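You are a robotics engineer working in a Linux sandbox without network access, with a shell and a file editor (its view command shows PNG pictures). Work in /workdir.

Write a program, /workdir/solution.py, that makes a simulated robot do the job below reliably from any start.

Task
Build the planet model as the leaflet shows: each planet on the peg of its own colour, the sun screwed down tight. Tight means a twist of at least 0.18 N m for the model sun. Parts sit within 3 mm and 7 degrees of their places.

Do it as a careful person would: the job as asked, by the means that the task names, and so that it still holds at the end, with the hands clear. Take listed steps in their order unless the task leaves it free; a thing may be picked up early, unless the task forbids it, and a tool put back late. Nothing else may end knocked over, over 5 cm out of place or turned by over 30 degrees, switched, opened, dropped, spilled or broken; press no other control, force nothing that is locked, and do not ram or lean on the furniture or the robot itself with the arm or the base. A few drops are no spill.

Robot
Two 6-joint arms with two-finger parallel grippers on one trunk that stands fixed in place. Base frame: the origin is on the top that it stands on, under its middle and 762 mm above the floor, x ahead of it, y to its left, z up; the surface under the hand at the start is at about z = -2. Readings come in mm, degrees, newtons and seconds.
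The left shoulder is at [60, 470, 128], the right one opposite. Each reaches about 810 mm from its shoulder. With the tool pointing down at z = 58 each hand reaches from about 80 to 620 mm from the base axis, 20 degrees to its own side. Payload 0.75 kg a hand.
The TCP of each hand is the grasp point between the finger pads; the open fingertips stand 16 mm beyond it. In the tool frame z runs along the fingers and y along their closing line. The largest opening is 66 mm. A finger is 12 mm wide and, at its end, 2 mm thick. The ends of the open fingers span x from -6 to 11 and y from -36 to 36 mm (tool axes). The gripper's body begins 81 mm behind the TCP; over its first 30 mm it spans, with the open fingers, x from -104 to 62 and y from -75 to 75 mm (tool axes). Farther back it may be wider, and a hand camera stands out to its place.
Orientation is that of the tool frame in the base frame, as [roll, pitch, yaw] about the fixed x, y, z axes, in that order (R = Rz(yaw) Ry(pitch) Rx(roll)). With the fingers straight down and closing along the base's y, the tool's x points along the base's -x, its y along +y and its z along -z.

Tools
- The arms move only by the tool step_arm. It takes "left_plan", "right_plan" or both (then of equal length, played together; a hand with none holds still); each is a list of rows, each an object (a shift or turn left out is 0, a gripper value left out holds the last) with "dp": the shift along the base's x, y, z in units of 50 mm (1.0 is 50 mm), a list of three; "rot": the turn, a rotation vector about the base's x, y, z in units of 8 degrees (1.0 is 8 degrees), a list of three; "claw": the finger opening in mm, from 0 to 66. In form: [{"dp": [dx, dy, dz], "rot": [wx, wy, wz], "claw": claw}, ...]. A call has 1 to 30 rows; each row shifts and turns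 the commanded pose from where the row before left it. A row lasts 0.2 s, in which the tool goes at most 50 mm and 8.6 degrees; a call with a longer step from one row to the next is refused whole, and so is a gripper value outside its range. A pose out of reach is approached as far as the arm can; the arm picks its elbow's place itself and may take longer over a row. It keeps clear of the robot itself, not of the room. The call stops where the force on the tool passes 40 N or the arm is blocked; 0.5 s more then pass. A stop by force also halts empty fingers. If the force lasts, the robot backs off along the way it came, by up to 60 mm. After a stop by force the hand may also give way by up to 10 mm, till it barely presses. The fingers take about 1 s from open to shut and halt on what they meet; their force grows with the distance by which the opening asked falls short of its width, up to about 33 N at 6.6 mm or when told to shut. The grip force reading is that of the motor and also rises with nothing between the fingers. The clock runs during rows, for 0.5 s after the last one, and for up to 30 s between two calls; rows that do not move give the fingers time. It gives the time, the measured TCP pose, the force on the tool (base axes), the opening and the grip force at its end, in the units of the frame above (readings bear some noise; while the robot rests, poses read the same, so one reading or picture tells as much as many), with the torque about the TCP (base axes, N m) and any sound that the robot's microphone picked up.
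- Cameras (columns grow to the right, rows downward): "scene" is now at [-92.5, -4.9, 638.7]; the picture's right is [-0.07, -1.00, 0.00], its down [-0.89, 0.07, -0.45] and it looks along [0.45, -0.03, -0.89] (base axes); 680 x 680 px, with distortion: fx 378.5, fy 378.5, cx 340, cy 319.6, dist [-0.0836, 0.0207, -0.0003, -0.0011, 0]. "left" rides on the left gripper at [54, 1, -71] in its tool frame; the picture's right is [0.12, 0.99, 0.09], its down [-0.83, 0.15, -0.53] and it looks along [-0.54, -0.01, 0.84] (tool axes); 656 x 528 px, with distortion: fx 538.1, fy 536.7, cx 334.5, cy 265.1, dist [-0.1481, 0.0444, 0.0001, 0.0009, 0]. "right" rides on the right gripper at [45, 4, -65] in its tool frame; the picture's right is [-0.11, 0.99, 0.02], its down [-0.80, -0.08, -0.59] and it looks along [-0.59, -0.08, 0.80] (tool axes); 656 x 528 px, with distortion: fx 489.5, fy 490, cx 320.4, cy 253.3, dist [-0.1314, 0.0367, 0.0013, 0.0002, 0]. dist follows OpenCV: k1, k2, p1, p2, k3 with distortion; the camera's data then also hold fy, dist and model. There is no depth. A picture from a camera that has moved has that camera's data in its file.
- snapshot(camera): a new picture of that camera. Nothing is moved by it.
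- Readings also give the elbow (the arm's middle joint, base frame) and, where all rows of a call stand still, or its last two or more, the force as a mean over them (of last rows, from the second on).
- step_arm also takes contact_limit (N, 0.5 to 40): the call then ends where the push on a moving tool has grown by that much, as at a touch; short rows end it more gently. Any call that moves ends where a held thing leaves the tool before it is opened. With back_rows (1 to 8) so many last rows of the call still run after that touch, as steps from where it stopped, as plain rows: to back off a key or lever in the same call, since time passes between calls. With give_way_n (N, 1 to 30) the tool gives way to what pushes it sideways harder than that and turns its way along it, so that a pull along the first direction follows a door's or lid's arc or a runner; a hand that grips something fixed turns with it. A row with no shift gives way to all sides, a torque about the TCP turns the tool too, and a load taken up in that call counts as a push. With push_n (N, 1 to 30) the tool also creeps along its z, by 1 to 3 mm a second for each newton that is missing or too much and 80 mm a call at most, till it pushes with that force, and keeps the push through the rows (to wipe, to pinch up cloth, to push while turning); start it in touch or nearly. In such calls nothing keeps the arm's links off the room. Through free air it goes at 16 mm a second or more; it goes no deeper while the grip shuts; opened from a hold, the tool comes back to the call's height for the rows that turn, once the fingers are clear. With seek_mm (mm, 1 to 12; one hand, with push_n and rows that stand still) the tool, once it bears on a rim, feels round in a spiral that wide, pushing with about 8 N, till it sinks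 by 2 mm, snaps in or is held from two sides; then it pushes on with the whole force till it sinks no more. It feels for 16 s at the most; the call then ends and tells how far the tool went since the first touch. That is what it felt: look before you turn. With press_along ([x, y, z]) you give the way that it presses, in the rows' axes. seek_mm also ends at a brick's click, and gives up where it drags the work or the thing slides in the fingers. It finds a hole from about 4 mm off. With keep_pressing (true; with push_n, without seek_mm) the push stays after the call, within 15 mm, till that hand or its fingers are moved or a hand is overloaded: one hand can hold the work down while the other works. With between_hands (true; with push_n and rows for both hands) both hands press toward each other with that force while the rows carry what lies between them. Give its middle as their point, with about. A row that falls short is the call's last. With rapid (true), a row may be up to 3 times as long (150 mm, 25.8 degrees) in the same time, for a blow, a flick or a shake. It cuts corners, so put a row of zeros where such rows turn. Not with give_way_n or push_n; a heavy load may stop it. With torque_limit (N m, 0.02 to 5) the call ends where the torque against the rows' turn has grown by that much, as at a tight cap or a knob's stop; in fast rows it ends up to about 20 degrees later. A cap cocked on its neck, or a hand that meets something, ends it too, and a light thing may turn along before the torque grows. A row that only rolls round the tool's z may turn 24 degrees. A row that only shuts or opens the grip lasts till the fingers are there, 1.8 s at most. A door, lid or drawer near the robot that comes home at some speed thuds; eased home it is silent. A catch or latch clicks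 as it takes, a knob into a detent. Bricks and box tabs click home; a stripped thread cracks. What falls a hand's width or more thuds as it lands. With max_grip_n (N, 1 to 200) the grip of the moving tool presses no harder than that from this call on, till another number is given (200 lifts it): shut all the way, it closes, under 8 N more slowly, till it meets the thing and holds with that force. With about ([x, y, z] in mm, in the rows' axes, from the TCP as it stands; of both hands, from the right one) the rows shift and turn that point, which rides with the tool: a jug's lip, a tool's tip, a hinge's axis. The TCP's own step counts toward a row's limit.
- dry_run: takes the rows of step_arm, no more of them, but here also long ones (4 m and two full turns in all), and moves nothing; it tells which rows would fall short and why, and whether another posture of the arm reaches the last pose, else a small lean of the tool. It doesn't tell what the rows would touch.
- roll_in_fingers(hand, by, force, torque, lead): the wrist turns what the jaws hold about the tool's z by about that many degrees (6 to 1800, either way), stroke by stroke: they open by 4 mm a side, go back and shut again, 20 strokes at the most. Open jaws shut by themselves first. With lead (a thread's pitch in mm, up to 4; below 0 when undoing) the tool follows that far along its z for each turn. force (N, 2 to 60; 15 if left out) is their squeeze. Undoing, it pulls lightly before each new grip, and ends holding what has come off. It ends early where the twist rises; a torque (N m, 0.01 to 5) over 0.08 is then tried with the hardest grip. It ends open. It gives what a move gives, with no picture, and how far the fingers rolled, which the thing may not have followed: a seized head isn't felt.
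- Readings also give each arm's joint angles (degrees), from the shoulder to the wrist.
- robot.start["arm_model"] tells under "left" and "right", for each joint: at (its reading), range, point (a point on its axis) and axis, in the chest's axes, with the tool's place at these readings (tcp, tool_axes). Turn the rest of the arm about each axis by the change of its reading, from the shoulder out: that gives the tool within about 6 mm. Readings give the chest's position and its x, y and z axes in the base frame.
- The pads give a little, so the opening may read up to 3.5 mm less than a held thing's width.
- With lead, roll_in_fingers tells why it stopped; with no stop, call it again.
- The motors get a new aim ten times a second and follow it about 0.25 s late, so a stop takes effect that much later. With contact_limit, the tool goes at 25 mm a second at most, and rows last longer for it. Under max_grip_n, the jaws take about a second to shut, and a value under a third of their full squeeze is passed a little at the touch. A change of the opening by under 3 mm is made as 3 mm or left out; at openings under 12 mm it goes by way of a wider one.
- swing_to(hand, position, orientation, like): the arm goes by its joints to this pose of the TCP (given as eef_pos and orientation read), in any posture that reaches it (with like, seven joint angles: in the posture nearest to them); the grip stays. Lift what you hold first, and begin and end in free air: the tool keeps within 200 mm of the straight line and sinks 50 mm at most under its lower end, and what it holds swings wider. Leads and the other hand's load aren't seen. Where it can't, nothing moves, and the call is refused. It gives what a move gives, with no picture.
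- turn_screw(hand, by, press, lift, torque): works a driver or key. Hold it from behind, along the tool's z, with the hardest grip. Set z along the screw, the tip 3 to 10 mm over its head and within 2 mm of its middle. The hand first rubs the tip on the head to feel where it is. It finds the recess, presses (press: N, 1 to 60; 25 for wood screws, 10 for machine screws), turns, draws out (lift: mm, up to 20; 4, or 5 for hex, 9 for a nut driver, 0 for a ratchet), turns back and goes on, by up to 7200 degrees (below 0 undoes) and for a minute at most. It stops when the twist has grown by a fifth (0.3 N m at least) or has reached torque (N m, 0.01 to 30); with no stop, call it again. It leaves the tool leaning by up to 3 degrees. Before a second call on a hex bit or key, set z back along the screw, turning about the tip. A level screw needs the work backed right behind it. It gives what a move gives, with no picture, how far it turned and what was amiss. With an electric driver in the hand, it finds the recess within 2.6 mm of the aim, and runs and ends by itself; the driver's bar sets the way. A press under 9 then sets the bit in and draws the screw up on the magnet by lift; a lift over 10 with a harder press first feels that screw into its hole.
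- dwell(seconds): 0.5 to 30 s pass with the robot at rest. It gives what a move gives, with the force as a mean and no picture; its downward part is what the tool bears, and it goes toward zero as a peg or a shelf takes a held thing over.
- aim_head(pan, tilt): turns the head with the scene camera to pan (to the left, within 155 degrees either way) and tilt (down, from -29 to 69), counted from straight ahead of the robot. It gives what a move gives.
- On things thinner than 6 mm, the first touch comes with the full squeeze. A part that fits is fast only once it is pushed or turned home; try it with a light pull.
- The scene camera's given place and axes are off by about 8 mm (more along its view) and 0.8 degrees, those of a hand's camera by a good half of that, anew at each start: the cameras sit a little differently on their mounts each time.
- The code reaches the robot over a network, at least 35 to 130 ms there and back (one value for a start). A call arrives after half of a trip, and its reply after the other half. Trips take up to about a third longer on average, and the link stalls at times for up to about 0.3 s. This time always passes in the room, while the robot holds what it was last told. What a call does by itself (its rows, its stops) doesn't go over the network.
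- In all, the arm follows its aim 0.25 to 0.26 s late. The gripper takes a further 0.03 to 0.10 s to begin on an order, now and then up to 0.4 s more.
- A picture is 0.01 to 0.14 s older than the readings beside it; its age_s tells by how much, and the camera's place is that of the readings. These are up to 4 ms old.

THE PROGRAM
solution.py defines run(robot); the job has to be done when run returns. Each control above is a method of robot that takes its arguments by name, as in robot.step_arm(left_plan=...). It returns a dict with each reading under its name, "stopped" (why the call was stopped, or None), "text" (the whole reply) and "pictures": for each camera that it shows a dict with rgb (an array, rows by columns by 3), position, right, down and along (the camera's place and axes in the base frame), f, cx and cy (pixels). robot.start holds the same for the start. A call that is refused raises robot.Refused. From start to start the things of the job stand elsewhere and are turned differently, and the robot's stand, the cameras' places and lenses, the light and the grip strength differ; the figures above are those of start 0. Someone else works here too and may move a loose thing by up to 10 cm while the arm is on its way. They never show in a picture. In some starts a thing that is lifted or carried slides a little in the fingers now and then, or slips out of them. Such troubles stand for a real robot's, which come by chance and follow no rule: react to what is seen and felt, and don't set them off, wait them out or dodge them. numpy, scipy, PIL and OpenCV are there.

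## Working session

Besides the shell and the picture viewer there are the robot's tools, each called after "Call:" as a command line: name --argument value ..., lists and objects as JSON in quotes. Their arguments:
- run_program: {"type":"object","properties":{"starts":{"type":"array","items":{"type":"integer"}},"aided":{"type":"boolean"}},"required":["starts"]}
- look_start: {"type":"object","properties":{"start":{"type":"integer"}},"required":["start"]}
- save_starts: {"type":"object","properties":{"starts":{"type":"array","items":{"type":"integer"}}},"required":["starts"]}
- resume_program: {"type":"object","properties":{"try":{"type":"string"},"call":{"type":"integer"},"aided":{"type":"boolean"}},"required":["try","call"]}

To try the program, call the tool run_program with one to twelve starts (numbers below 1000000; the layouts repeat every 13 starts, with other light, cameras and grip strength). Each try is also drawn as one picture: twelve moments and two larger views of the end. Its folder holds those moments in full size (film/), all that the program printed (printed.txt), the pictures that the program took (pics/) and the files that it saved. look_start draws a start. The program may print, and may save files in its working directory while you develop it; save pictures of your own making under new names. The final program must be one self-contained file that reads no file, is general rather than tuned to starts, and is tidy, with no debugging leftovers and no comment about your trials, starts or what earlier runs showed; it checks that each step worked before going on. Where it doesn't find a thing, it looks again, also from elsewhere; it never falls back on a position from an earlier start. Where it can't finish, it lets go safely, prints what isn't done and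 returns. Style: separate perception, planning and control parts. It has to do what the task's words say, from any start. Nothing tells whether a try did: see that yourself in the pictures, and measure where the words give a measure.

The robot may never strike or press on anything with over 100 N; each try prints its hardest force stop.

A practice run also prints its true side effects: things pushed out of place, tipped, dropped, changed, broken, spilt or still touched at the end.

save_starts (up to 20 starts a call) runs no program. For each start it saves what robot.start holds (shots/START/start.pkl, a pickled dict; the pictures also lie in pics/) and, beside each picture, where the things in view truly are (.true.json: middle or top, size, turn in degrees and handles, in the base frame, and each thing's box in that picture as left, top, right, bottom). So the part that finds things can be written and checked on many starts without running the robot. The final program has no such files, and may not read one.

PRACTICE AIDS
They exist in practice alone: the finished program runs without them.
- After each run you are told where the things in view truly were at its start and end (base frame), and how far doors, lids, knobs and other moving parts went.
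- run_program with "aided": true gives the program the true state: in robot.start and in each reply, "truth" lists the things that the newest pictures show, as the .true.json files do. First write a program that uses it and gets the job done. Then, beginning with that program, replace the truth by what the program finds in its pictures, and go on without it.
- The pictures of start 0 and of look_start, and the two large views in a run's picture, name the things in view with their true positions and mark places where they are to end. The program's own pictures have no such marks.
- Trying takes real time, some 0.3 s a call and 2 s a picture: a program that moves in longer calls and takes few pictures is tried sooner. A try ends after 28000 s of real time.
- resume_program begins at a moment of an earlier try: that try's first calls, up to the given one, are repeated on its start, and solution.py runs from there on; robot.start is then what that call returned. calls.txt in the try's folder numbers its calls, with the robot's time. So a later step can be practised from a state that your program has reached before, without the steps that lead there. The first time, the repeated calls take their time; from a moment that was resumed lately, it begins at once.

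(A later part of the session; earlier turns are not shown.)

View /workdir/runs/022_start61/film.png

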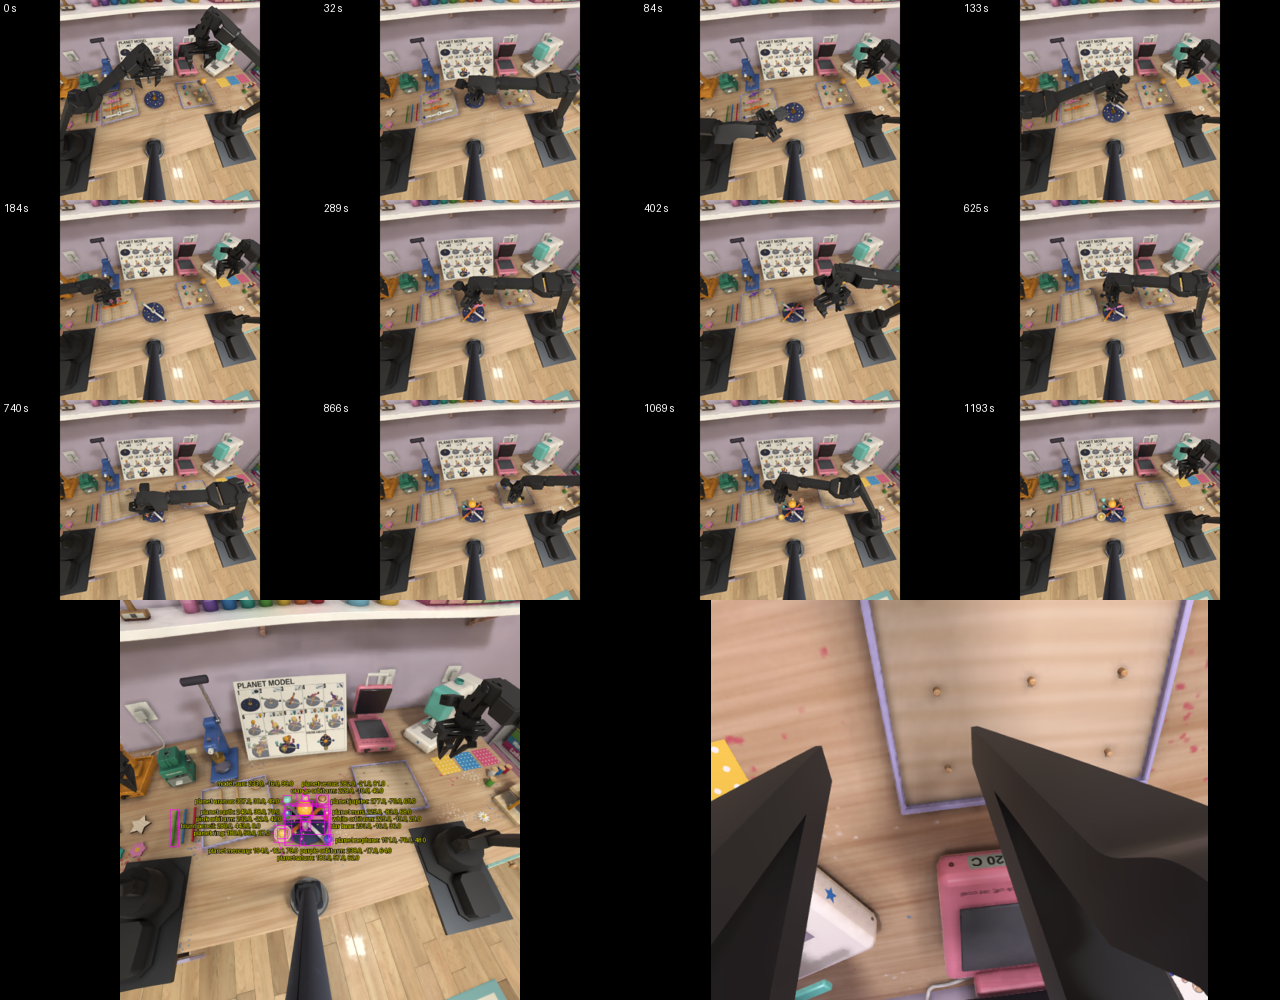

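```bash
cd /workdir; cat dev/src/a_head.py dev/src/b_kit.py
```

```text
"""Builds the planet model: four orbit arms on the post, the sun screwed down, eight planets, the ring.

The file has five parts: geometry, the kit's shapes, perception, planning and control.
Lengths are in mm; poses are 4 x 4 matrices in the robot's base frame unless said otherwise.
"""
import copy
import itertools
from dataclasses import dataclass
from functools import cached_property

import cv2
import numpy as np
from scipy.optimize import least_squares
from scipy.spatial.transform import Rotation


# ======================================================================================
# Geometry and kinematics
# ======================================================================================

UP = np.array([0.0, 0.0, 1.0])


def rot_x(a):
    c, s = np.cos(a), np.sin(a)
    return np.array([[1, 0, 0], [0, c, -s], [0, s, c]])


def rot_y(a):
    c, s = np.cos(a), np.sin(a)
    return np.array([[c, 0, s], [0, 1, 0], [-s, 0, c]])


def rot_z(a):
    c, s = np.cos(a), np.sin(a)
    return np.array([[c, -s, 0], [s, c, 0], [0, 0, 1]])


def rot_of(vector):
    return cv2.Rodrigues(np.array(vector, float))[0]


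def vector_of(rot):
    return Rotation.from_matrix(rot).as_rotvec()


def unit(v):
    v = np.asarray(v, float)
    return v / np.maximum(np.linalg.norm(v, axis=-1, keepdims=True), 1e-12)


def wrap(angle, period=2 * np.pi):
    return (angle + period / 2) % period - period / 2


def grid(*ranges):
    """All combinations of evenly spaced values; each range is given as first, last and count."""
    return np.array(list(itertools.product(*(np.linspace(*spec) for spec in ranges))))


def pose(position=(0, 0, 0), rot=None):
    result = np.eye(4)
    result[:3, 3] = position
    if rot is not None:
        result[:3, :3] = rot
    return result


def inverse(T):
    return pose(-T[:3, :3].T @ T[:3, 3], T[:3, :3].T)


def carry(T, points):
    return np.asarray(points, float) @ T[:3, :3].T + T[:3, 3]


def shifted(T, shift):
    return pose(T[:3, 3] + shift, T[:3, :3])


def raised(T, height):
    return shifted(T, UP * height)


def nudged(T, twist):
    """T shifted by twist[:3] and turned about its own origin by twist[3:], both in the outer axes."""
    return pose(T[:3, 3] + twist[:3], rot_of(twist[3:]) @ T[:3, :3])


def twist_between(A, B):
    return np.r_[B[:3, 3] - A[:3, 3], vector_of(B[:3, :3] @ A[:3, :3].T)]


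def yaw_of(T):
    return np.arctan2(T[1, 0] - T[0, 1], T[0, 0] + T[1, 1])


def tilt_of(T):
    """The angle in degrees between the z axis of T and the vertical."""
    return np.degrees(np.arccos(np.clip(T[2, 2], -1, 1)))


def levelled(T):
    return pose(T[:3, 3], rot_z(yaw_of(T)))


def tool_rot(heading, pitch=0.0, roll=0.0):
    """Fingers down, the camera behind them looking along heading; pitch swings the tips ahead (degrees)."""
    heading, pitch, roll = np.radians([heading, pitch, roll])
    return rot_z(heading) @ rot_y(-pitch) @ rot_x(roll) @ np.diag([-1.0, 1.0, -1.0])


class Chain:
    """The six joints of one arm. Angles are in radians."""

    UPPER_ARM = np.array([59.55, 0.0, 300.0])
    FOREARM = 300.0
    HAND = 199.8
    FLANGE = np.array([[0.0, 0.0, 1.0], [0.0, 1.0, 0.0], [-1.0, 0.0, 0.0]])

    def __init__(self, description, chest):
        self.shoulder = np.round(np.asarray(chest, float) + description['point'][1])
        self.sense = np.sign(description['axis'][0][2])
        self.limits = np.radians(np.delete(description['range'], 2, axis=0))

    def links(self, q):
        """The tool's pose, the joints' axes and a point on each axis."""
        waist = rot_z(self.sense * q[0])
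        upper = waist @ rot_y(q[1])
        fore = upper @ rot_y(q[2] - np.pi / 2)
        hand = fore @ rot_x(self.sense * q[3]) @ rot_y(q[4])
        elbow = self.shoulder + upper @ self.UPPER_ARM
        wrist = elbow + fore[:, 0] * self.FOREARM
        tool = pose(wrist + hand[:, 0] * self.HAND, hand @ rot_x(self.sense * q[5]) @ self.FLANGE)
        axes = [self.sense * UP, waist[:, 1], waist[:, 1], self.sense * fore[:, 0], hand[:, 1],
                self.sense * hand[:, 0]]
        return tool, np.array(axes), np.array([self.shoulder, self.shoulder, elbow, wrist, wrist, wrist])

    def forward(self, q):
        return self.links(q)[0]

    def jacobian(self, q, point):
        _, axes, points = self.links(q)
        return np.vstack([np.cross(axes, point - points).T, axes.T])

    def backward(self, tool, spare=3.0):
        """The joint angles for a tool pose, or None where it is out of reach or near a joint's end."""
        to_wrist = tool[:3, 3] - tool[:3, 2] * self.HAND - self.shoulder
        upper, span = np.linalg.norm(self.UPPER_ARM), np.linalg.norm(to_wrist)
        if not 120 < span < upper + self.FOREARM - spare:
            return None
        crook = np.arctan2(self.UPPER_ARM[0], self.UPPER_ARM[2])
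        azimuth = np.arctan2(to_wrist[1], to_wrist[0])
        at_shoulder = np.arccos((upper ** 2 + span ** 2 - self.FOREARM ** 2) / (2 * upper * span))
        at_elbow = np.arccos((upper ** 2 + self.FOREARM ** 2 - span ** 2) / (2 * upper * self.FOREARM))
        q1 = np.arccos(to_wrist[2] / span) - at_shoulder - crook
        q2 = np.pi - at_elbow + crook
        W = (rot_z(azimuth) @ rot_y(q1 + q2 - np.pi / 2)).T @ tool[:3, :3] @ self.FLANGE.T
        q = np.array([self.sense * azimuth, q1, q2, self.sense * np.arctan2(W[1, 0], -W[2, 0]),
                      np.arccos(np.clip(W[0, 0], -1, 1)), self.sense * np.arctan2(W[0, 1], W[0, 2])])
        margin = np.radians(spare)
        inside = np.all((q > self.limits[:, 0] + margin) & (q < self.limits[:, 1] - margin))
        return q if inside and q[4] > np.radians(8) else None

    def gravity(self, q):
        """The torque (N m) that the arm's own weight roughly puts on each joint."""
        tool, axes, points = self.links(q)
        masses = ((0.8, 0.3 * points[1] + 0.7 * points[2], 2), (0.75, (points[2] + points[3]) / 2, 3),
                  (0.9, tool[:3, 3] - 110 * tool[:3, 2], 6))
        torque = np.zeros(6)
        for mass, centre, count in masses:
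            lever = (centre - points[:count]) * mass * 9.81e-3
            torque[:count] += lever[:, 0] * axes[:count, 1] - lever[:, 1] * axes[:count, 0]
        return torque


# ======================================================================================
# Shapes: the gripper, the kit and the leaflet's plan
# ======================================================================================

FINGER_TIP = 16.5


def finger_section(z, side, opening, margin=0.0):
    """The four corners of a finger's cross-section at z, in the tool's axes."""
    back = min(FINGER_TIP - z, 63.5)
    inner, outer = opening / 2 - margin, opening / 2 + 1.6 + 0.27 * back + margin
    front = 8.5 + 0.33 * back + margin
    corners = (-1.5 - 0.16 * back - margin, inner), (-1.5 - 0.46 * back - margin, outer), (front, inner), (front, outer)
    return np.array([(x, side * y, z) for x, y in corners])


def slab_span(origin, direction, half):
    """Where lines enter and leave the slabs from -half to half."""
    direction = np.where(np.abs(direction) < 1e-9, 1e-9, direction)
    a, b = (-half - origin) / direction, (half - origin) / direction
    return np.minimum(a, b), np.maximum(a, b)


def round_span(origin, direction, radius):
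    """Where lines enter and leave a circle or ball round zero; an empty span where they miss it."""
    a = np.maximum((direction ** 2).sum(axis=1), 1e-12)
    b = (origin * direction).sum(axis=1) / a
    square = b * b - ((origin ** 2).sum(axis=1) - radius ** 2) / a
    root = np.where(square > 0, np.sqrt(np.abs(square)), -1.0)
    return -b - root, -b + root


def segment(a, b, spacing):
    count = int(np.clip(np.linalg.norm(b - a) / spacing, 2, 20))
    return a + np.outer((np.arange(count) + 0.5) / count, b - a), np.tile(unit(b - a), (count, 1))


def circle(centre, u, v, count):
    angles = (np.arange(count) + 0.5) * 2 * np.pi / count
    cos, sin = np.cos(angles)[:, None], np.sin(angles)[:, None]
    return centre + cos * u + sin * v, unit(cos * v - sin * u)


def joined(pieces):
    return tuple(np.vstack(part) for part in zip(*pieces)) if pieces else (np.zeros((0, 3)), np.zeros((0, 3)))


class Block:
    """An upright box; with no height it is a square drawn on a face."""

    def __init__(self, x, length, width, bottom, top, yaw=0.0):
        self.place = pose([x, 0, (bottom + top) / 2], rot_z(yaw))
        self.half = np.array([length, width, top - bottom]) / 2

    def outline(self, eye):
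        eye = carry(inverse(self.place), eye)
        pieces = []
        for axis, a, b in itertools.product(range(3), (-1, 1), (-1, 1)):
            signs = np.roll([0, a, b], axis)
            flat = self.half[2] == 0
            if (signs[2] > 0 if flat else np.any(signs * eye > self.half)):
                reach = np.eye(3)[axis] * self.half
                pieces.append(segment(signs * self.half - reach, signs * self.half + reach, 1.5))
        points, along = joined(pieces)
        return carry(self.place, points), along @ self.place[:3, :3].T

    def span(self, origin, direction, margin):
        enter, leave = slab_span(carry(inverse(self.place), origin), direction @ self.place[:3, :3],
                                 np.maximum(self.half + margin, 0))
        return enter.max(axis=1), leave.min(axis=1)

    def distance(self, points):
        beyond = np.abs(carry(inverse(self.place), points)) - self.half
        return np.linalg.norm(np.maximum(beyond, 0), axis=1) + np.minimum(beyond.max(axis=1), 0)


class Drum:
    """An upright cylinder; rims tells which of its lower and upper edges show as lines."""

    def __init__(self, x, radius, bottom, top, rims=(True, True)):
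        self.centre = np.array([x, 0, (bottom + top) / 2])
        self.radius, self.half, self.rims = radius, (top - bottom) / 2, rims

    def outline(self, eye):
        count = int(np.clip(self.radius * max(4, 800 / np.linalg.norm(eye - self.centre)), 12, 90))
        u, v = np.eye(3)[:2] * self.radius
        pieces = [circle(self.centre + side * self.half * UP, u, v, count)
                  for side, drawn in zip((-1, 1), self.rims) if drawn]
        away = (eye - self.centre)[:2]
        if self.half > 0 and np.linalg.norm(away) > self.radius:
            spread = np.arccos(self.radius / np.linalg.norm(away))
            for angle in np.arctan2(away[1], away[0]) + np.array([-spread, spread]):
                middle = self.centre + rot_z(angle) @ u
                pieces.append(segment(middle - self.half * UP, middle + self.half * UP, 0.8))
        return joined(pieces)

    def span(self, origin, direction, margin):
        origin = origin - self.centre
        low, high = slab_span(origin[:, 2], direction[:, 2], max(self.half + margin, 0))
        enter, leave = round_span(origin[:, :2], direction[:, :2], self.radius + margin)
        return np.maximum(low, enter), np.minimum(high, leave)

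    def distance(self, points):
        local = points - self.centre
        beyond = np.c_[np.linalg.norm(local[:, :2], axis=1) - self.radius, np.abs(local[:, 2]) - self.half]
        return np.linalg.norm(np.maximum(beyond, 0), axis=1) + np.minimum(beyond.max(axis=1), 0)


class Ball:
    """A sphere round its part's origin."""

    def __init__(self, radius):
        self.radius = radius

    def outline(self, eye):
        share = min(self.radius / np.linalg.norm(eye), 0.99)
        u = unit(np.cross(eye, [0.3, 0.9, 0.1]))
        v = np.cross(unit(eye), u)
        size = self.radius * np.sqrt(1 - share ** 2)
        return circle(eye * share ** 2, u * size, v * size, 100)

    def span(self, origin, direction, margin):
        return round_span(origin, direction, self.radius + margin)

    def distance(self, points):
        return np.linalg.norm(points, axis=1) - self.radius


class Placed:
    """A solid that has been moved to a pose."""

    def __init__(self, solid, place):
        self.solid, self.place, self.back = solid, place, inverse(place)

    def outline(self, eye):
        points, along = self.solid.outline(carry(self.back, eye))
        return carry(self.place, points), along @ self.place[:3, :3].T

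    def span(self, origin, direction, margin):
        return self.solid.span(carry(self.back, origin), direction @ self.place[:3, :3], margin)

    def distance(self, points):
        return self.solid.distance(carry(self.back, points))


def placed(shape, place):
    """A shape, which is a list of solids, moved to a pose."""
    return [Placed(solid, place) for solid in shape]


def gap_to(shape, points):
    return min((solid.distance(points).min() for solid in shape), default=np.inf)


def hidden_by(shape, eye, points, margin):
    """Which points the shape, grown by margin, hides from the eye."""
    hidden = np.zeros(len(points), bool)
    for solid in shape:
        enter, leave = solid.span(points, eye - points, margin)
        hidden |= (leave > enter + 1e-9) & (leave > 0) & (enter < 1)
    return hidden


# Each planet's radius and its peg's distance from the post.
PLANETS = {'mercury': (9, 40), 'venus': (11, 50), 'earth': (11.5, 56), 'mars': (10, 68),
           'jupiter': (19, 76), 'saturn': (15.5, 92), 'uranus': (14, 94), 'neptune': (13.5, 104)}
# The arms from the bottom up: the planets of the long and the short end, and where the long end points.
ARMS = {'white': ('neptune', 'uranus', 0), 'orange': ('saturn', 'jupiter', 270),
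        'pink': ('mars', 'earth', 45), 'purple': ('venus', 'mercury', 135)}
LEAFLET_ORDER = (*ARMS, 'sun', *PLANETS, 'ring')
# How much redder and how much bluer than the wooden bench each thing is, as logarithms of ratios to green.
TINTS = {'sun': (0.16, -0.9), 'mercury': (-0.06, 0.15), 'venus': (-0.03, -0.07), 'earth': (-0.6, 0.44),
         'mars': (0.6, -0.17), 'jupiter': (0.15, -0.19), 'saturn': (0.01, -0.5), 'uranus': (-0.47, 0.19),
         'neptune': (-0.36, 0.83), 'white': (-0.13, 0.17), 'orange': (0.47, -0.52), 'pink': (0.37, 0.48),
         'purple': (0.1, 0.7), 'ring': (-0.04, 0.0), 'base': (-0.25, 0.8), 'tray': (-0.1, 0.42)}


@dataclass
class Part:
    name: str
    kind: str                   # base, arm, globe or ring
    shape: list
    width: float                # between the fingers
    carrier: str = None         # the part that it sits on
    seat: np.ndarray = None     # its pose on the carrier
    travel: float = 0.0         # how far above its seat it is just clear of the carrier
    foot: float = 0.0           # how far its underside lies below its origin
    hub_turn: float = 0.0       # of an arm's square hub against its bar
    thread: float = 0.0         # how much of the way down it has to be screwed

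    @cached_property
    def surface(self):
        """Some points on the part."""
        return np.vstack([solid.outline(1e3 * eye)[0][::6] for solid in self.shape for eye in np.eye(3) - 0.2])

    def lying(self, azimuth):
        """The turn of a globe that lies on its side with its stem towards azimuth."""
        stem = self.shape[1].radius
        tilt = np.arctan2(stem, self.foot) + np.arccos(self.width / 2 / np.hypot(stem, self.foot))
        return rot_z(azimuth) @ rot_y(-tilt)


@dataclass
class Tray:
    place: np.ndarray
    length: float           # between the middles of its side walls
    room: float             # how much free air there is between it and the machines at the back of the bench

    FLOOR = 3.5
    HEIGHT = 12.0

    @property
    def width(self):
        return 0.96 * self.length

    def holds(self, point):
        return np.abs(carry(inverse(self.place), point)[:2]).max() < self.length / 2 + 5

    @property
    def backdrop(self):
        """The space behind the tray that a hand has to keep out of."""
        return Placed(Block(self.width / 2 + self.room + 100, 200, self.length + 60, 40, 220), pose(self.place[:3, 3]))

    @property
    def walls(self):
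        sides = [(self.width, self.length), (self.length, self.width)] * 2
        return [Placed(Block(across / 2, 5, along + 5, 0, self.HEIGHT), self.place @ pose(rot=rot_z(k * np.pi / 2)))
                for k, (across, along) in enumerate(sides)]


class Kit:
    """The parts of the model at one scale."""

    def __init__(self, scale):
        self.scale = s = scale
        quarter = np.array([50.14 + 1.73j, 51.06 + 32.9j, 33.32 + 23.25j, 10.99 + 30.51j])
        spots = np.concatenate([quarter * 1j ** k for k in range(4)])
        self.stars = np.c_[spots.real, spots.imag, np.full(16, 16.0)] * s
        self.parts = {}

        def drum(x, radius, bottom, top, rims=(True, True)):
            return Drum(x * s, radius * s, bottom * s, top * s, rims)

        def block(x, length, width, bottom, top, yaw=0.0):
            return Block(x * s, length * s, width * s, bottom * s, top * s, yaw)

        def add(name, kind, shape, width, carrier=None, at=(0, 0, 0), yaw=0.0, travel=0.0, foot=0.0, hub_turn=0.0):
            self.parts[name] = Part(name, kind, shape, width * s, carrier, pose(np.multiply(at, s), rot_z(yaw)),
                                    travel * s, foot * s, hub_turn)

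        upper, lower = (False, True), (True, False)
        add('base', 'base', [drum(0, 75, 0, 11.7), drum(0, 71.1, 11.7, 16, upper), drum(0, 16, 16, 20),
                             block(0, 8, 8, 20, 65), drum(0, 2.9, 65, 79, (False, False))], 8)
        for level, (name, (far, near, bearing)) in enumerate(ARMS.items()):
            ends = {far: PLANETS[far][1], near: -PLANETS[near][1]}
            turn = np.radians(bearing % 90)
            shape = [block(0, 24, 24, 0, 11.8, turn), block(0, 8.7, 8.7, 11.8, 11.8, turn),
                     block((ends[far] + ends[near]) / 2, ends[far] - ends[near], 10.2, 0, 6.2)]
            for x in ends.values():
                shape += [drum(x, 7.5, 0, 11.8), drum(x, 2.85, 11.8, 20.5, lower)]
            height = 20 + 12 * level
            add(name, 'arm', shape, 24, 'base', (0, 0, height), np.radians(bearing), 83 - height, hub_turn=turn)
            for planet, x in ends.items():
                radius = PLANETS[planet][0]
                foot = radius + 11
                shape = [Ball(radius * s), drum(0, 6.95, -foot, 0, lower)]
                if planet == 'saturn':
                    radius = 18.6
                    shape.append(drum(0, radius, -5.2, -3.8))
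                add(planet, 'globe', shape, 2 * radius, name, (x, 0, 12 + foot), travel=12.5, foot=foot)
        shape = [Ball(23.95 * s), drum(0, 8.75, -46, 0, lower)]
        add('sun', 'globe', shape, 48, 'base', (0, 0, 114), travel=15.5, foot=46)
        self.parts['sun'].thread = 7.2 * s
        add('ring', 'ring', [drum(0, 27, 0, 6), drum(0, 16.1, 6, 6, upper)], 54, 'saturn', (0, 0, -3.8), travel=19)
```

```bash
cd /workdir; cat dev/src/c_view.py dev/src/c_wfind.py
```

```text
# ======================================================================================
# Perception
# ======================================================================================

class Camera:
    """A camera at one pose; that of a hand knows where the fingers are in its picture."""

    def __init__(self, picture, camera=None, tool=None, opening=None):
        self.matrix = np.array([[picture['f'], 0, picture['cx']],
                                [0, picture.get('fy', picture['f']), picture['cy']], [0, 0, 1.0]])
        self.distortion = np.array(picture.get('dist', np.zeros(5)), float)
        self.camera = stated_pose(picture) if camera is None else camera
        self.tool, self.opening = tool, opening
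        self.free = np.ones(np.shape(picture['rgb'])[:2], np.uint8)
        if tool is not None:
            self._mask_fingers()

    @property
    def eye(self):
        return self.camera[:3, 3]

    def _mask_fingers(self):
        for side in (-1, 1):
            sections = [finger_section(z, side, self.opening, 0.7) for z in np.linspace(FINGER_TIP + 0.7, -50, 12)]
            for near, far in zip(sections, sections[1:]):
                corners = self.project(carry(self.tool, np.vstack([near, far])))
                cv2.fillConvexPoly(self.free, cv2.convexHull(np.round(corners).astype(np.int32)), 0)
        self.free = cv2.erode(self.free, np.ones((5, 5), np.uint8))

    def project(self, points):
        local = (np.atleast_2d(points) - self.eye) @ self.camera[:3, :3]
        x, y = (local[:, :2] / np.maximum(local[:, 2:], 1.0)).T
        k1, k2, p1, p2, k3 = self.distortion
        r2 = np.minimum(x * x + y * y, 3.0)
        radial = 1 + r2 * (k1 + r2 * (k2 + r2 * k3))
        bent = np.c_[x * radial + 2 * p1 * x * y + p2 * (r2 + 2 * x * x),
                     y * radial + 2 * p2 * x * y + p1 * (r2 + 2 * y * y)]
        pixels = bent * np.diag(self.matrix)[:2] + self.matrix[:2, 2]
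        pixels[local[:, 2] < 1.0] = -1e4
        return np.clip(pixels, -1e4, 1e4)

    def rays(self, pixels):
        flat = cv2.undistortPointsIter(np.array(pixels, float).reshape(-1, 1, 2), self.matrix, self.distortion,
                                       None, None, (cv2.TERM_CRITERIA_COUNT, 20, 0)).reshape(-1, 2)
        return unit(np.c_[flat, np.ones(len(flat))] @ self.camera[:3, :3].T)

    def on_plane(self, pixels, height):
        rays = self.rays(pixels)
        return self.eye + rays * ((height - self.eye[2]) / np.minimum(rays[:, 2:], -0.02))

    def pixel_size(self, point):
        """How many mm a pixel spans at a point."""
        return np.linalg.norm(point - self.eye, axis=-1) / self.matrix[0, 0]

    def frames(self, pixels, border=3):
        """Which pixels lie in the picture."""
        return np.all((pixels >= border) & (pixels < np.array(self.free.shape[::-1]) - border - 1), axis=1)

    def shows(self, pixels):
        """Which pixels lie in the picture and off the fingers."""
        u, v = np.clip(np.round(pixels), 0, np.array(self.free.shape[::-1]) - 1).astype(int).T
        return self.frames(pixels) & (self.free[v, u] > 0)

    def sees(self, points):
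        """Which points lie in the picture and not behind a finger."""
        pixels = self.project(points)
        between = self.tool is not None and np.abs(carry(inverse(self.tool), points)[:, 1]) < self.opening / 2 - 1
        return self.shows(pixels) | (self.frames(pixels) & between)

    def pixel_rates(self, points, origin):
        """How the points' pixels change with a twist about origin: an array of n x 2 x 6."""
        here = self.project(points)
        by_shift = np.stack([(self.project(points + 0.01 * axis) - here) / 0.01 for axis in np.eye(3)], axis=2)
        return np.concatenate([by_shift, np.cross((points - origin)[:, None, :], by_shift)], axis=2)


class View(Camera):
    """One picture with its camera."""

    OPPONENTS = np.float32([[0.12, 0.23, 0.04], [0.45, -0.55, 0.1], [0.25, 0.4, -0.65]])

    def __init__(self, picture, camera=None, tool=None, opening=None):
        super().__init__(picture, camera, tool, opening)
        self.rgb = np.asarray(picture['rgb'], np.uint8)
        self.features = cv2.GaussianBlur(self.rgb @ self.OPPONENTS.T, (0, 0), 0.9)

    @cached_property
    def tint(self):
        """Each pixel's colour against that of the wood in the picture, which takes out the camera's colour cast."""
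        logs = np.log(cv2.GaussianBlur(self.rgb.astype(np.float32), (0, 0), 0.8) + 12)
        chroma = logs[..., ::2] - logs[..., 1:2]
        wood = (self.free > 0) & (chroma[..., 0] > chroma[..., 1] + 0.05) & (self.rgb[..., 1] > 60)
        return chroma - np.median(chroma[wood], axis=0) if wood.any() else chroma

    @cached_property
    def edges(self):
        return edge_field(self.features)

    def sample(self, image, pixels):
        """The image's values at an array of pixels with two leading axes."""
        pixels = np.asarray(pixels, np.float32)
        return cv2.remap(image, pixels[..., 0], pixels[..., 1], cv2.INTER_LINEAR, borderMode=cv2.BORDER_REPLICATE)


def stated_pose(picture):
    u, _, v = np.linalg.svd(np.c_[picture['right'], picture['down'], picture['along']])
    return pose(picture['position'], u @ v)


def doubled(directions):
    """Directions, given as complex numbers, as pairs in which opposite directions are the same."""
    square = directions ** 2
    return np.stack([square.real, square.imag], axis=-1).astype(np.float32)


def edge_field(features):
    """The doubled direction across the edge at each pixel; its length nears 1 on clear edges."""
    field = doubled(cv2.Sobel(features, -1, 1, 0) + 1j * cv2.Sobel(features, -1, 0, 1)).sum(axis=2) / 64
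    return field / (np.linalg.norm(field, axis=2, keepdims=True) + 2.0)


# ---- The stars on the base -----------------------------------------------------------

def blueness(rgb):
    red, _, blue = np.moveaxis(cv2.GaussianBlur(rgb.astype(np.float32), (0, 0), 0.8), 2, 0)
    return (blue - red) / (blue + red + 10)


def star_spots(view):
    """Light spots wholly surrounded by something bluer, as rows of column, row and area.

    Glare bleaches the base, so several levels of blueness are tried.
    """
    tint = blueness(view.rgb)
    rows, columns = tint.shape
    taken = np.zeros(tint.shape, bool)
    spots = []
    for level in (0.12, 0.2, 0.04, -0.04, -0.12):
        blue = tint > level
        _, labels, boxes, _ = cv2.connectedComponentsWithStats((~blue).astype(np.uint8))
        for index in np.flatnonzero((boxes[:, 4] >= 8) & (boxes[:, 4] <= 9000)):
            left, top, width, height, _ = boxes[index]
            if min(left, top, columns - left - width, rows - top - height) < 4:
                continue
            window = np.s_[top - 4:top + height + 4, left - 4:left + width + 4]
            spot = (labels[window] == index).astype(np.uint8)
            near = cv2.dilate(spot, np.ones((5, 5))) > 0
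            around = (cv2.dilate(spot, np.ones((9, 9))) > 0) & ~near & blue[window]
            if taken[window][spot > 0].any() or not around.any():
                continue
            red = view.rgb[window][..., 0].astype(float)
            dark, light = np.median(red[around]), np.percentile(red[spot > 0], 90)
            if light < 1.25 * dark + 20:
                continue
            weight = np.clip(((red - dark) / (light - dark) - 0.25) / 0.5, 0, 1) * near
            v, u = np.mgrid[window]
            spots.append((np.average(u, weights=weight), np.average(v, weights=weight), weight.sum()))
            taken[window] |= weight > 0.5
    return np.array(spots).reshape(-1, 3)


def match_stars(view, spots, stars, table, yaw):
    """A rough level pose of the base that lays its stars on the spots, or None."""
    if len(spots) < 5:
        return None
    seen = view.on_plane(spots[np.argsort(-spots[:, 2])[:40], :2], table + stars[0, 2]) @ [1, 1j, 0]
    known = stars @ [1, 1j, 0]
    pairs = [(i, j) for i, j in itertools.combinations(range(min(len(seen), 18)), 2)
             if 25 < abs(seen[i] - seen[j]) < 135]
    if not pairs:
        return None
    i, j, a, b = np.array([pair + (a, b) for pair in pairs for a, b in itertools.permutations(range(16), 2)]).T
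    turn = (seen[j] - seen[i]) / (known[b] - known[a])
    shift = seen[i] - turn * known[a]
    likely = (np.abs(np.abs(turn) - 1) < 0.17) & (np.abs(wrap(np.angle(turn) - yaw)) <= np.pi / 4 + 0.02)
    if not likely.any():
        return None
    turn, shift = turn[likely], shift[likely]
    misses = np.abs((turn[:, None] * known + shift[:, None])[:, :, None] - seen).min(axis=2)
    scores = np.exp(-(misses / 3) ** 2).sum(axis=1)
    best = scores.argmax()
    if scores[best] < 4.4:
        return None
    guess = turn[best] * known + shift[best]
    pixels = view.project(np.c_[guess.real, guess.imag, table + stars[:, 2]])
    return pose([shift[best].real, shift[best].imag, table], rot_z(np.angle(turn[best]))), pixels, misses[best] < 4


def locate_by_stars(view, kit, former, doubt):
    """The base's pose and the number of stars that agree with it, or None.

    The base is level and as high as in its former pose; doubt gives how far (mm, radians) the view may belie
    that. Its pattern repeats every quarter turn, so the turn nearest to the former one is given.
    """
    spots = star_spots(view)
    rough = match_stars(view, spots, kit.stars, former[2, 3], yaw_of(former))
    if rough is None:
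        return None
    start, pixels, used = rough
    prior = np.diag(1 / np.array([1e3, 1e3, doubt[0], doubt[1], doubt[1], 10.0]) ** 2)
    T = start
    for tolerance in (None, None, None, 6.0, 3.0, 1.5, 1.0, 0.7, 0.7):
        points = carry(T, kit.stars)
        expected = view.project(points)
        if tolerance is not None:
            pixels = expected
        distances = np.linalg.norm(pixels[:, None] - spots[None, :, :2], axis=2)
        weight = used * 1.0 if tolerance is None else 1 / (1 + (distances.min(axis=1) / tolerance) ** 4) ** 2
        miss = (spots[distances.argmin(axis=1), :2] - expected).ravel()
        rates = view.pixel_rates(points, T[:3, 3]).reshape(-1, 6)
        weighted = rates.T * np.repeat(weight, 2) / 0.15 ** 2
        T = nudged(T, np.linalg.solve(weighted @ rates + prior, weighted @ miss + prior @ twist_between(T, start)))
    agreeing = int((distances.min(axis=1) < 0.8).sum())
    return (T, agreeing) if agreeing >= 5 else None


# ---- Calibration of a hand and its camera --------------------------------------------

class Calibration:
    """Relates an arm's joint readings to where its tool and camera truly are."""

    SPREAD = np.r_[np.radians([0.7, 1.0, 1.0, 2.5, 2.5, 2.5]),    # joint offsets
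                   np.radians([0.05, 0.2, 0.15, 0.15]),           # sag of joints 2 to 5, per N m
                   4.0, 4.0, 5.0, np.radians([0.3, 0.3, 0.3])]    # the camera on its bracket

    def __init__(self, chain, stated_mount, values=None):
        self.chain = chain
        self.stated_mount = stated_mount
        self.values = np.zeros(len(self.SPREAD)) if values is None else values
        self.mount = nudged(stated_mount, self.values[10:])
        self.frame = pose()

    def error(self, q):
        return self.values[:6] + np.r_[0, self.values[6:10], 0] * self.chain.gravity(q)

    def tool(self, q):
        return self.frame @ self.chain.forward(q + self.error(q))

    def camera(self, q):
        return self.tool(q) @ self.mount

    def readings_for(self, tool, spare=3.0):
        """The joint readings at which the tool truly has this pose, or None if it can't."""
        true = self.chain.backward(inverse(self.frame) @ tool, 0.5)
        if true is None:
            return None
        q = true - self.error(true - self.error(true))
        check = self.chain.backward(self.chain.forward(q), spare)
        return q if check is not None and np.allclose(check, q, atol=1e-3) else None


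def fit_calibration(calibration, sightings, scale_spread):
    """Fits a calibration to sightings (joint readings, pose of the base in the camera) of the resting base.

    Gives the calibration, the base's pose, the factor on the kit's size and each sighting's miss in mm.
    """
    first = levelled(calibration.camera(sightings[-1][0]) @ sightings[-1][1])
    spread = np.r_[Calibration.SPREAD, 50.0, 50.0, 30.0, 1.0, scale_spread]
    noise = np.r_[0.35, 0.35, 0.35, np.radians([0.1, 0.1, 0.1])]

    def unpack(x):
        x = x * spread
        return (Calibration(calibration.chain, calibration.stated_mount, x[:16]),
                nudged(first, np.r_[x[16:19], 0, 0, x[19]]), 1 + x[20])

    def misses(x):
        trial, base, factor = unpack(x)
        return np.array([twist_between(base, trial.camera(q) @ pose(seen[:3, 3] * factor, seen[:3, :3]))
                         for q, seen in sightings])

    best = least_squares(lambda x: np.r_[(misses(x) / noise).ravel(), x], np.zeros(len(spread)), method='lm').x
    return *unpack(best), np.linalg.norm(misses(best) / noise * noise[0], axis=1)


# ---- Fitting a shape to the edges in pictures ----------------------------------------

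@dataclass
class Fit:
    pose: np.ndarray
    support: float          # the share of the visible outline that lies on an edge
    count: int              # how many outline points were visible

    def holds(self, support=0.6, count=25):
        return self.support >= support and self.count >= count

    def merit(self):
        return self.count * (self.support - 0.45)


def visible_outline(view, shape, T, others=()):
    """The shape's outline as far as the view shows it: points, their pixels and the pixels' normals."""
    eye = carry(inverse(T), view.eye)
    local, along = joined([solid.outline(eye) for solid in shape])
    points = carry(T, local)
    pixels = view.project(points)
    step = view.project(carry(T, local + 0.05 * along)) - pixels
    keep = view.sees(points)
    keep[keep] = ~hidden_by(shape, eye, local[keep], -0.15) & ~hidden_by(others, view.eye, points[keep], 0.5)
    return points[keep], pixels[keep], unit(np.c_[step[:, 1], -step[:, 0]])[keep]


def edge_offsets(view, pixels, normals, reach):
    """For each pixel, the way along its normal to the likeliest edge, and how clear that edge is (0 to 1)."""
    steps = np.arange(-np.ceil(reach) - 2, np.ceil(reach) + 2.1, 0.5)
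    line = pixels[:, None] + steps[:, None] * normals[:, None]
    aside = 1.2 * normals[:, None, ::-1] * [1, -1]
    profile = sum(view.sample(view.features, line + k * aside) for k in (-1, 0, 1)) / 3
    slope = np.linalg.norm(profile[:, 2:] - profile[:, :-2], axis=2)
    before, here, after = slope[:, :-2], slope[:, 1:-1], slope[:, 2:]
    clearness = here ** 2 / (here ** 2 + 1.5 ** 2) * ((here >= before) & (here > after))
    merit = clearness * here ** 0.3 * np.exp(-(steps[2:-2] / reach) ** 2)
    pick = np.arange(len(pixels)), merit.argmax(axis=1)
    bend = np.minimum(before[pick] - 2 * here[pick] + after[pick], -1e-6)
    return steps[2:-2][pick[1]] + np.clip(0.25 * (before[pick] - after[pick]) / bend, -0.5, 0.5), clearness[pick]
< truncated lines 315-318 >
..."""For each twist of the pose T, how well it lays the shape's outline on edges, up to 1."""
    points, _, normals = visible_outline(view, shape, T, others)
    if len(points) < 10:
        return np.zeros(len(twists))
    thin = slice(None, None, 1 + len(points) // 250)
    moved = (points[thin] - T[:3, 3]) @ Rotation.from_rotvec(-twists[:, 3:]).as_matrix()
    pixels = view.project((moved + T[:3, 3] + twists[:, None, :3]).reshape(-1, 3)).reshape(len(twists), -1, 2)
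    return (view.sample(view.edges, pixels) * doubled(normals[thin] @ [1, 1j])).sum(axis=2).mean(axis=1)


def best_twist(view, shape, T, twists, others=()):
    scores = twist_scores(view, shape, T, twists, others)
    return nudged(T, twists[scores.argmax()]) if scores.any() else T


def level_shifts(view, T, reach):
    """Twists that shift a pose level by up to reach mm, about two pixels apart."""
    count = min(2 * int(reach / view.pixel_size(T[:3, 3]) / 2) + 3, 61)
    shifts = grid((-reach, reach, count), (-reach, reach, count))
    shifts = shifts[np.linalg.norm(shifts, axis=1) <= reach]
    return np.c_[shifts, np.zeros((len(shifts), 4))]


def turns_about(axis, degrees, step=0.5):
    """Twists that turn a pose about an axis by up to so many degrees."""
    return np.outer(np.radians(np.arange(-degrees, degrees + 0.01, step)), np.r_[0, 0, 0, axis])


def trust(shifts, turns, axes=np.eye(3)):
    """The information matrix of a pose that is in doubt by so many mm along and degrees about the given axes."""
    spread = np.r_[np.broadcast_to(shifts, 3), np.radians(np.broadcast_to(turns, 3))]
    both = np.kron(np.eye(2), axes)
    return both @ np.diag(spread ** -2.0) @ both.T


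def fit_shape(view, shape, start, prior, others=(), first_reach=5.0):
    """Refines a shape's pose on the view's edges; prior is the trust in start, others are solids that may hide it."""
    T = start
    for reach in (first_reach, first_reach, 4.0, 3.0, 2.5, 2.0, 1.5, 1.5):
        points, pixels, normals = visible_outline(view, shape, T, others)
        if not len(points):
            return Fit(start, 0.0, 0)
        offsets, clearness = edge_offsets(view, pixels, normals, reach)
        rates = np.einsum('nk,nkj->nj', normals, view.pixel_rates(points, T[:3, 3]))
        weighted = rates.T * clearness / (1 + (offsets / (0.5 * reach)) ** 2) ** 2
        T = nudged(T, np.linalg.solve(prior + weighted @ rates, prior @ twist_between(T, start) + weighted @ offsets))
    field = view.sample(view.edges, (pixels + offsets[:, None] * normals)[None])[0]
    parallel = (field * doubled(normals @ [1, 1j])).sum(axis=1) > np.maximum(0.85 * np.linalg.norm(field, axis=1), 0.3)
    return Fit(T, float(np.mean((np.abs(offsets) < 1.2) & parallel)), len(points))


# ---- Finding things whose place is not known -----------------------------------------

def likeness(tint, name):
    """How like a thing's colour the tints are, from 0 to 1. Glare and shade change a tint's strength."""
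    own = np.array(TINTS[name])
    nearest = np.clip(tint @ own / (own @ own), 0.65, 1.4)[..., None] * own
    return np.exp(-(np.linalg.norm(tint - nearest, axis=-1) / (0.1 + 0.25 * np.linalg.norm(own))) ** 2)


def tint_at(view, points):
    pixels = view.project(points)
    pixels = pixels[view.shows(pixels)]
    return np.median(view.sample(view.tint, pixels[None])[0], axis=0) if len(pixels) else np.full(2, 9.0)


def round_about(count):
    return np.exp(2j * np.pi * np.arange(count) / count)


def rectangle(width, length):
    """Points on a rectangle and their normals, as complex numbers."""
    run = np.linspace(-0.45, 0.45, int(min(length, 60)))
    points = np.r_[width / 2 + 1j * length * run, width * run + 0.5j * length]
    normals = np.repeat([1, 1j], len(run))
    return np.r_[points, -points], np.r_[normals, -normals]


def stencil_mean(image, offsets, weights=1.0):
    """For each pixel, the weighted mean of an image at the given offsets (column + 1j * row) from it."""
    half = int(np.abs(offsets).max()) + 1
    kernel = np.zeros((2 * half + 1, 2 * half + 1), np.float32)
    np.add.at(kernel, tuple(np.round([offsets.imag, offsets.real]).astype(int) + half), weights / len(offsets))
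    return cv2.filter2D(np.float32(image), -1, kernel, borderType=cv2.BORDER_CONSTANT)


def outline_scores(edges, offsets, normals):
    """For each pixel, how well an outline round it lies on edges, up to 1."""
    return sum(stencil_mean(edges[..., k], offsets, doubled(normals)[:, k]) for k in (0, 1))


def peaks(scores, count, least):
    """The row and column of the highest local maxima."""
    rows, columns = np.nonzero((scores >= cv2.dilate(scores, np.ones((9, 9)))) & (scores > least))
    order = np.argsort(-scores[rows, columns])[:count]
    return list(zip(rows[order], columns[order]))


class Plane:
    """A square patch of a level plane onto which pictures are laid: x runs along its rows, y down its columns."""

    def __init__(self, centre, half, step):
        x, y = np.meshgrid(*[np.arange(-half, half + step, step)] * 2)
        self.points = np.dstack([x, y, 0 * x]) + centre
        self.step = step

    def lay(self, view, image):
        """A view's image on the plane, and where the view shows the plane."""
        pixels = view.project(self.points.reshape(-1, 3))
        size = self.points.shape[:2]
        return view.sample(image, pixels.reshape(*size, 2)), view.shows(pixels).reshape(size)

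    def colour_map(self, views, name):
        laid = [self.lay(view, view.tint) for view in views]
        return sum(likeness(tint, name) * seen for tint, seen in laid) / np.maximum(sum(seen for _, seen in laid), 1)


def spot_base(view, table):
    """The rough position of the bare base, a blue disc in front of the robot, or None."""
    plane = Plane([240, -40, table + 14], 330, 3)
    blue = plane.colour_map([view], 'base')
    inside = np.outer([30, 45, 58, 66], round_about(40)).ravel()
    scores = stencil_mean(blue, inside / plane.step) - 2 * stencil_mean(blue, 86 * round_about(60) / plane.step)
    return next((plane.points[peak] - 14 * UP for peak in peaks(scores * (plane.points[..., 0] < 480), 1, 0.3)), None)


def spot_rim(view, base, former):
    """The former pose of the base, shifted to where the view shows a circle as wide as its rim, or None."""
    rim = base.shape[0]
    plane = Plane(former[:3, 3] + 2 * rim.half * UP, 230, 1.2)
    features, seen = plane.lay(view, view.features)
    normals = round_about(180)
    scores = outline_scores(edge_field(features) * seen[..., None], rim.radius / plane.step * normals, normals)
    scores *= stencil_mean(plane.colour_map([view], 'base'), 0.85 * rim.radius / plane.step * normals) > 0.08
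    return next((pose(plane.points[peak] - 2 * rim.half * UP, former[:3, :3]) for peak in peaks(scores, 1, 0.15)), None)


def spot_tray(views, guess, reach, turn, growth):
    """The tray whose lilac rim the views show, or None; it is within so many mm, degrees and mm of the guess."""
    plane = Plane(guess.place[:3, 3] + (Tray.HEIGHT - 2) * UP, reach + 190, 2)
    lilac = plane.colour_map(views, 'tray')
    ridges = cv2.GaussianBlur(lilac, (0, 0), 1.5) - cv2.GaussianBlur(lilac, (0, 0), 6)
    near = np.linalg.norm((plane.points - guess.place[:3, 3])[..., :2], axis=2) <= reach
    best, found = 0.04, None
    for degrees, more in grid((-turn, turn, max(turn + 1, 9)), (-growth, growth, growth // 3 * 2 + 1)):
        tray = Tray(pose(rot=rot_z(yaw_of(guess.place) + np.radians(degrees))), guess.length + more, guess.room)
        rim = rectangle(tray.width, tray.length)[0] * np.exp(1j * yaw_of(tray.place))
        scores = stencil_mean(ridges, rim / plane.step) * near
        for peak in peaks(scores, 1, best):
            tray.place[:3, 3] = *plane.points[peak][:2], guess.place[2, 3]
            best, found = scores[peak], tray
    return found


def flat_edges(view, height):
    """A plane that fills the view, and the edges on it."""
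    plane = Plane(view.on_plane(view.matrix[:2, 2], height)[0], 240, 0.8)
    features, seen = plane.lay(view, view.features)
    return plane, edge_field(features) * seen[..., None]


def fit_arm(view, part, T, others, slope):
    """Fits an arm whose hub is about in place and which may lie slope degrees out of level."""
    if slope:
        twists = turns_about(UP, 9, 1)[:, None] + turns_about(T[:3, 1], slope, 2)
        T = best_twist(view, part.shape, T, twists.reshape(-1, 6), others)
    T = best_twist(view, part.shape, T, turns_about(UP, 6), others)
    T = fit_shape(view, part.shape, T, trust(8, (6, 6, 4)), others, 9.0).pose
    return fit_shape(view, part.shape, T, trust(8, (6, 6, 4)), others)


def ends_agree(view, part, T):
    """Whether the colours of an arm's two pegs suit this pose better than the one half a turn round."""
    tints = []
    for boss in part.shape[3::2]:
        rim = 0.75 * boss.radius * round_about(16)
        tints.append(tint_at(view, carry(T, boss.centre + np.c_[rim.real, rim.imag, np.full(16, boss.half)])))
    own = np.array([TINTS[planet] for planet in ARMS[part.name][:2]])
    return np.max(tints) < 9 and (tints[0] - tints[1]) @ (own[0] - own[1]) > 0


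def spot_arms(view, parts, table, others):
    """The fits of those of the orbit arms that the view shows whole. An arm is told by its square hub."""
    top = parts[0].shape[0].half[2] * 2
    plane, edges = flat_edges(view, table + 10 + top)
    side = parts[0].width / plane.step
    offsets, normals = map(np.concatenate, zip(rectangle(side, side), rectangle(0.36 * side, 0.36 * side)))
    turns = round_about(60)[:15]
    scores = np.array([outline_scores(edges, offsets * turn, normals * turn) for turn in turns])
    found = {}
    for part in parts:
        colour = stencil_mean(plane.colour_map([view], part.name), 0.37 * side * round_about(24))
        fits = []
        for row, column in peaks(scores.max(axis=0) * colour, 3, 0.1):
            for quarter in range(4):
                yaw = np.angle(turns[scores[:, row, column].argmax()]) - part.hub_turn + quarter * np.pi / 2
                T = pose(plane.points[row, column] - top * UP, rot_z(yaw))
                fits += [fit_arm(view, part, T, others, slope) for slope in (0, 26)]
        fits = [fit for fit in fits if fit.holds(0.48, 150) and ends_agree(view, part, fit.pose)]
        if fits:
            found[part.name] = max(fits, key=lambda fit: fit.support)
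    return found


def spot_ring(view, parts, table, others):
    """The fit of the ring if the view shows it."""
    part, = parts
    plane, edges = flat_edges(view, table + 15)
    normals = round_about(90)
    scores = np.minimum(*(outline_scores(edges, solid.radius / plane.step * normals, normals) for solid in part.shape))
    fits = [fit_shape(view, part.shape, pose(plane.points[peak] - 6 * UP), trust(10, 5), others)
            for peak in peaks(scores, 4, 0.12)]
    band = 0.4 * part.width * round_about(24)
    fits = [fit for fit in fits if fit.holds(0.65, 110) and abs(fit.pose[2, 3] - table - 15) < 25
            and likeness(tint_at(view, carry(fit.pose, np.c_[band.real, band.imag, np.full(24, 6)])), 'ring') > 0.2]
    return {part.name: max(fits, key=lambda fit: fit.support)} if fits else {}


def ball_tint(view, centre, radius):
    disc = np.outer([0.3, 0.55, 0.7, 0.82], round_about(12)).ravel() * radius
    return tint_at(view, centre + np.c_[disc.real, disc.imag] @ view.camera[:3, :2].T)


def round_things(view):
    """The outermost circles in the view, each as the fit of a ball with a radius of 10 mm."""
    normals, edges = round_about(120), view.edges * view.free[..., None]
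    circles = []
    for radius in 11 * 1.05 ** np.arange(40):
        scores = outline_scores(edges, radius * normals, normals)
        circles += [(scores[peak], radius, np.array(peak[::-1], float)) for peak in peaks(scores, 12, 0.28)]
    fits, taken = [], []
    for _, radius, pixel in sorted(circles, key=lambda circle: -circle[0] * circle[1] ** 0.7):
        if any(np.linalg.norm(pixel - other) < max(radius, size) for other, size in taken):
            continue
        rays = view.rays([pixel, pixel + [radius, 0], pixel - [radius, 0]])
        centre = view.eye + rays[0] * 20 / np.linalg.norm(rays[1] - rays[2])
        fit = fit_shape(view, [Ball(10)], pose(centre), trust(20, 1), first_reach=2.5)
        if fit.holds(0.45, 55):
            fits.append(fit)
            taken.append((pixel, radius))
    return fits


def spot_balls(view, parts, table, others):
    """The rough fits of those balls of sun and planets that the view shows. They are told by size and colour."""
    known = [solid for solid in others if 5 < getattr(solid.solid, 'radius', 0) < 30]
    options = []
    for index, fit in enumerate(round_things(view)):
        sight = fit.pose[:3, 3] - view.eye
        if hidden_by(known, view.eye, view.eye + 900 * unit([sight]), 0.0).any():
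            continue
        tint = ball_tint(view, fit.pose[:3, 3], 10)
        for part in parts:
            heights = view.eye[2] + sight[2] / 10 * np.array([part.width / 2, part.shape[0].radius])
            standing = table + Tray.FLOOR + part.foot
            seen = np.clip(standing, *np.sort(heights))
            height = np.clip(seen, table + part.shape[0].radius, standing + 5)
            merit = fit.support * likeness(tint, part.name) * np.exp(-((seen - height) / 22) ** 2)
            height = np.average([height, standing], weights=[1, ((view.eye[2] - table) / 180) ** 4])
            centre = view.eye + sight * (height - view.eye[2]) / sight[2]
            options.append((merit, index, part.name, Fit(pose(centre), merit, fit.count)))
    found, best, used = {}, {}, set()
    for merit, index, name, fit in sorted(options, key=lambda option: -option[0]):
        if merit > max(0.22, 0.6 * best.setdefault(index, merit)) and index not in used and name not in found:
            used.add(index)
            found[name] = fit
    return found


SPOTTERS = {'arm': spot_arms, 'ring': spot_ring, 'globe': spot_balls}


def lie_of(part, sightings, others):
    """The fit of a globe that may stand or lie, from views paired with its ball's rough centre in each."""
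    rays = [unit(centre - view.eye) for view, centre in sightings]
    weights = [np.eye(3) - 0.97 * np.outer(ray, ray) for ray in rays]
    middle = np.linalg.solve(sum(weights), sum(w @ centre for w, (_, centre) in zip(weights, sightings)))
    turns = [np.eye(3)] + [part.lying(azimuth) @ rot_y(-further) for azimuth in np.angle(round_about(24))
                           for further in np.radians([0, 25, 50])]

    def fits(turn):
        return [fit_shape(view, part.shape, pose(view.eye + ray * (ray @ (middle - view.eye)), turn),
                          trust(3, 6 if turn[2, 2] < 1 else 2), others, 7.0) for ray, (view, _) in zip(rays, sightings)]

    return max(max(map(fits, turns), key=lambda group: sum(map(Fit.merit, group))), key=Fit.merit)
```

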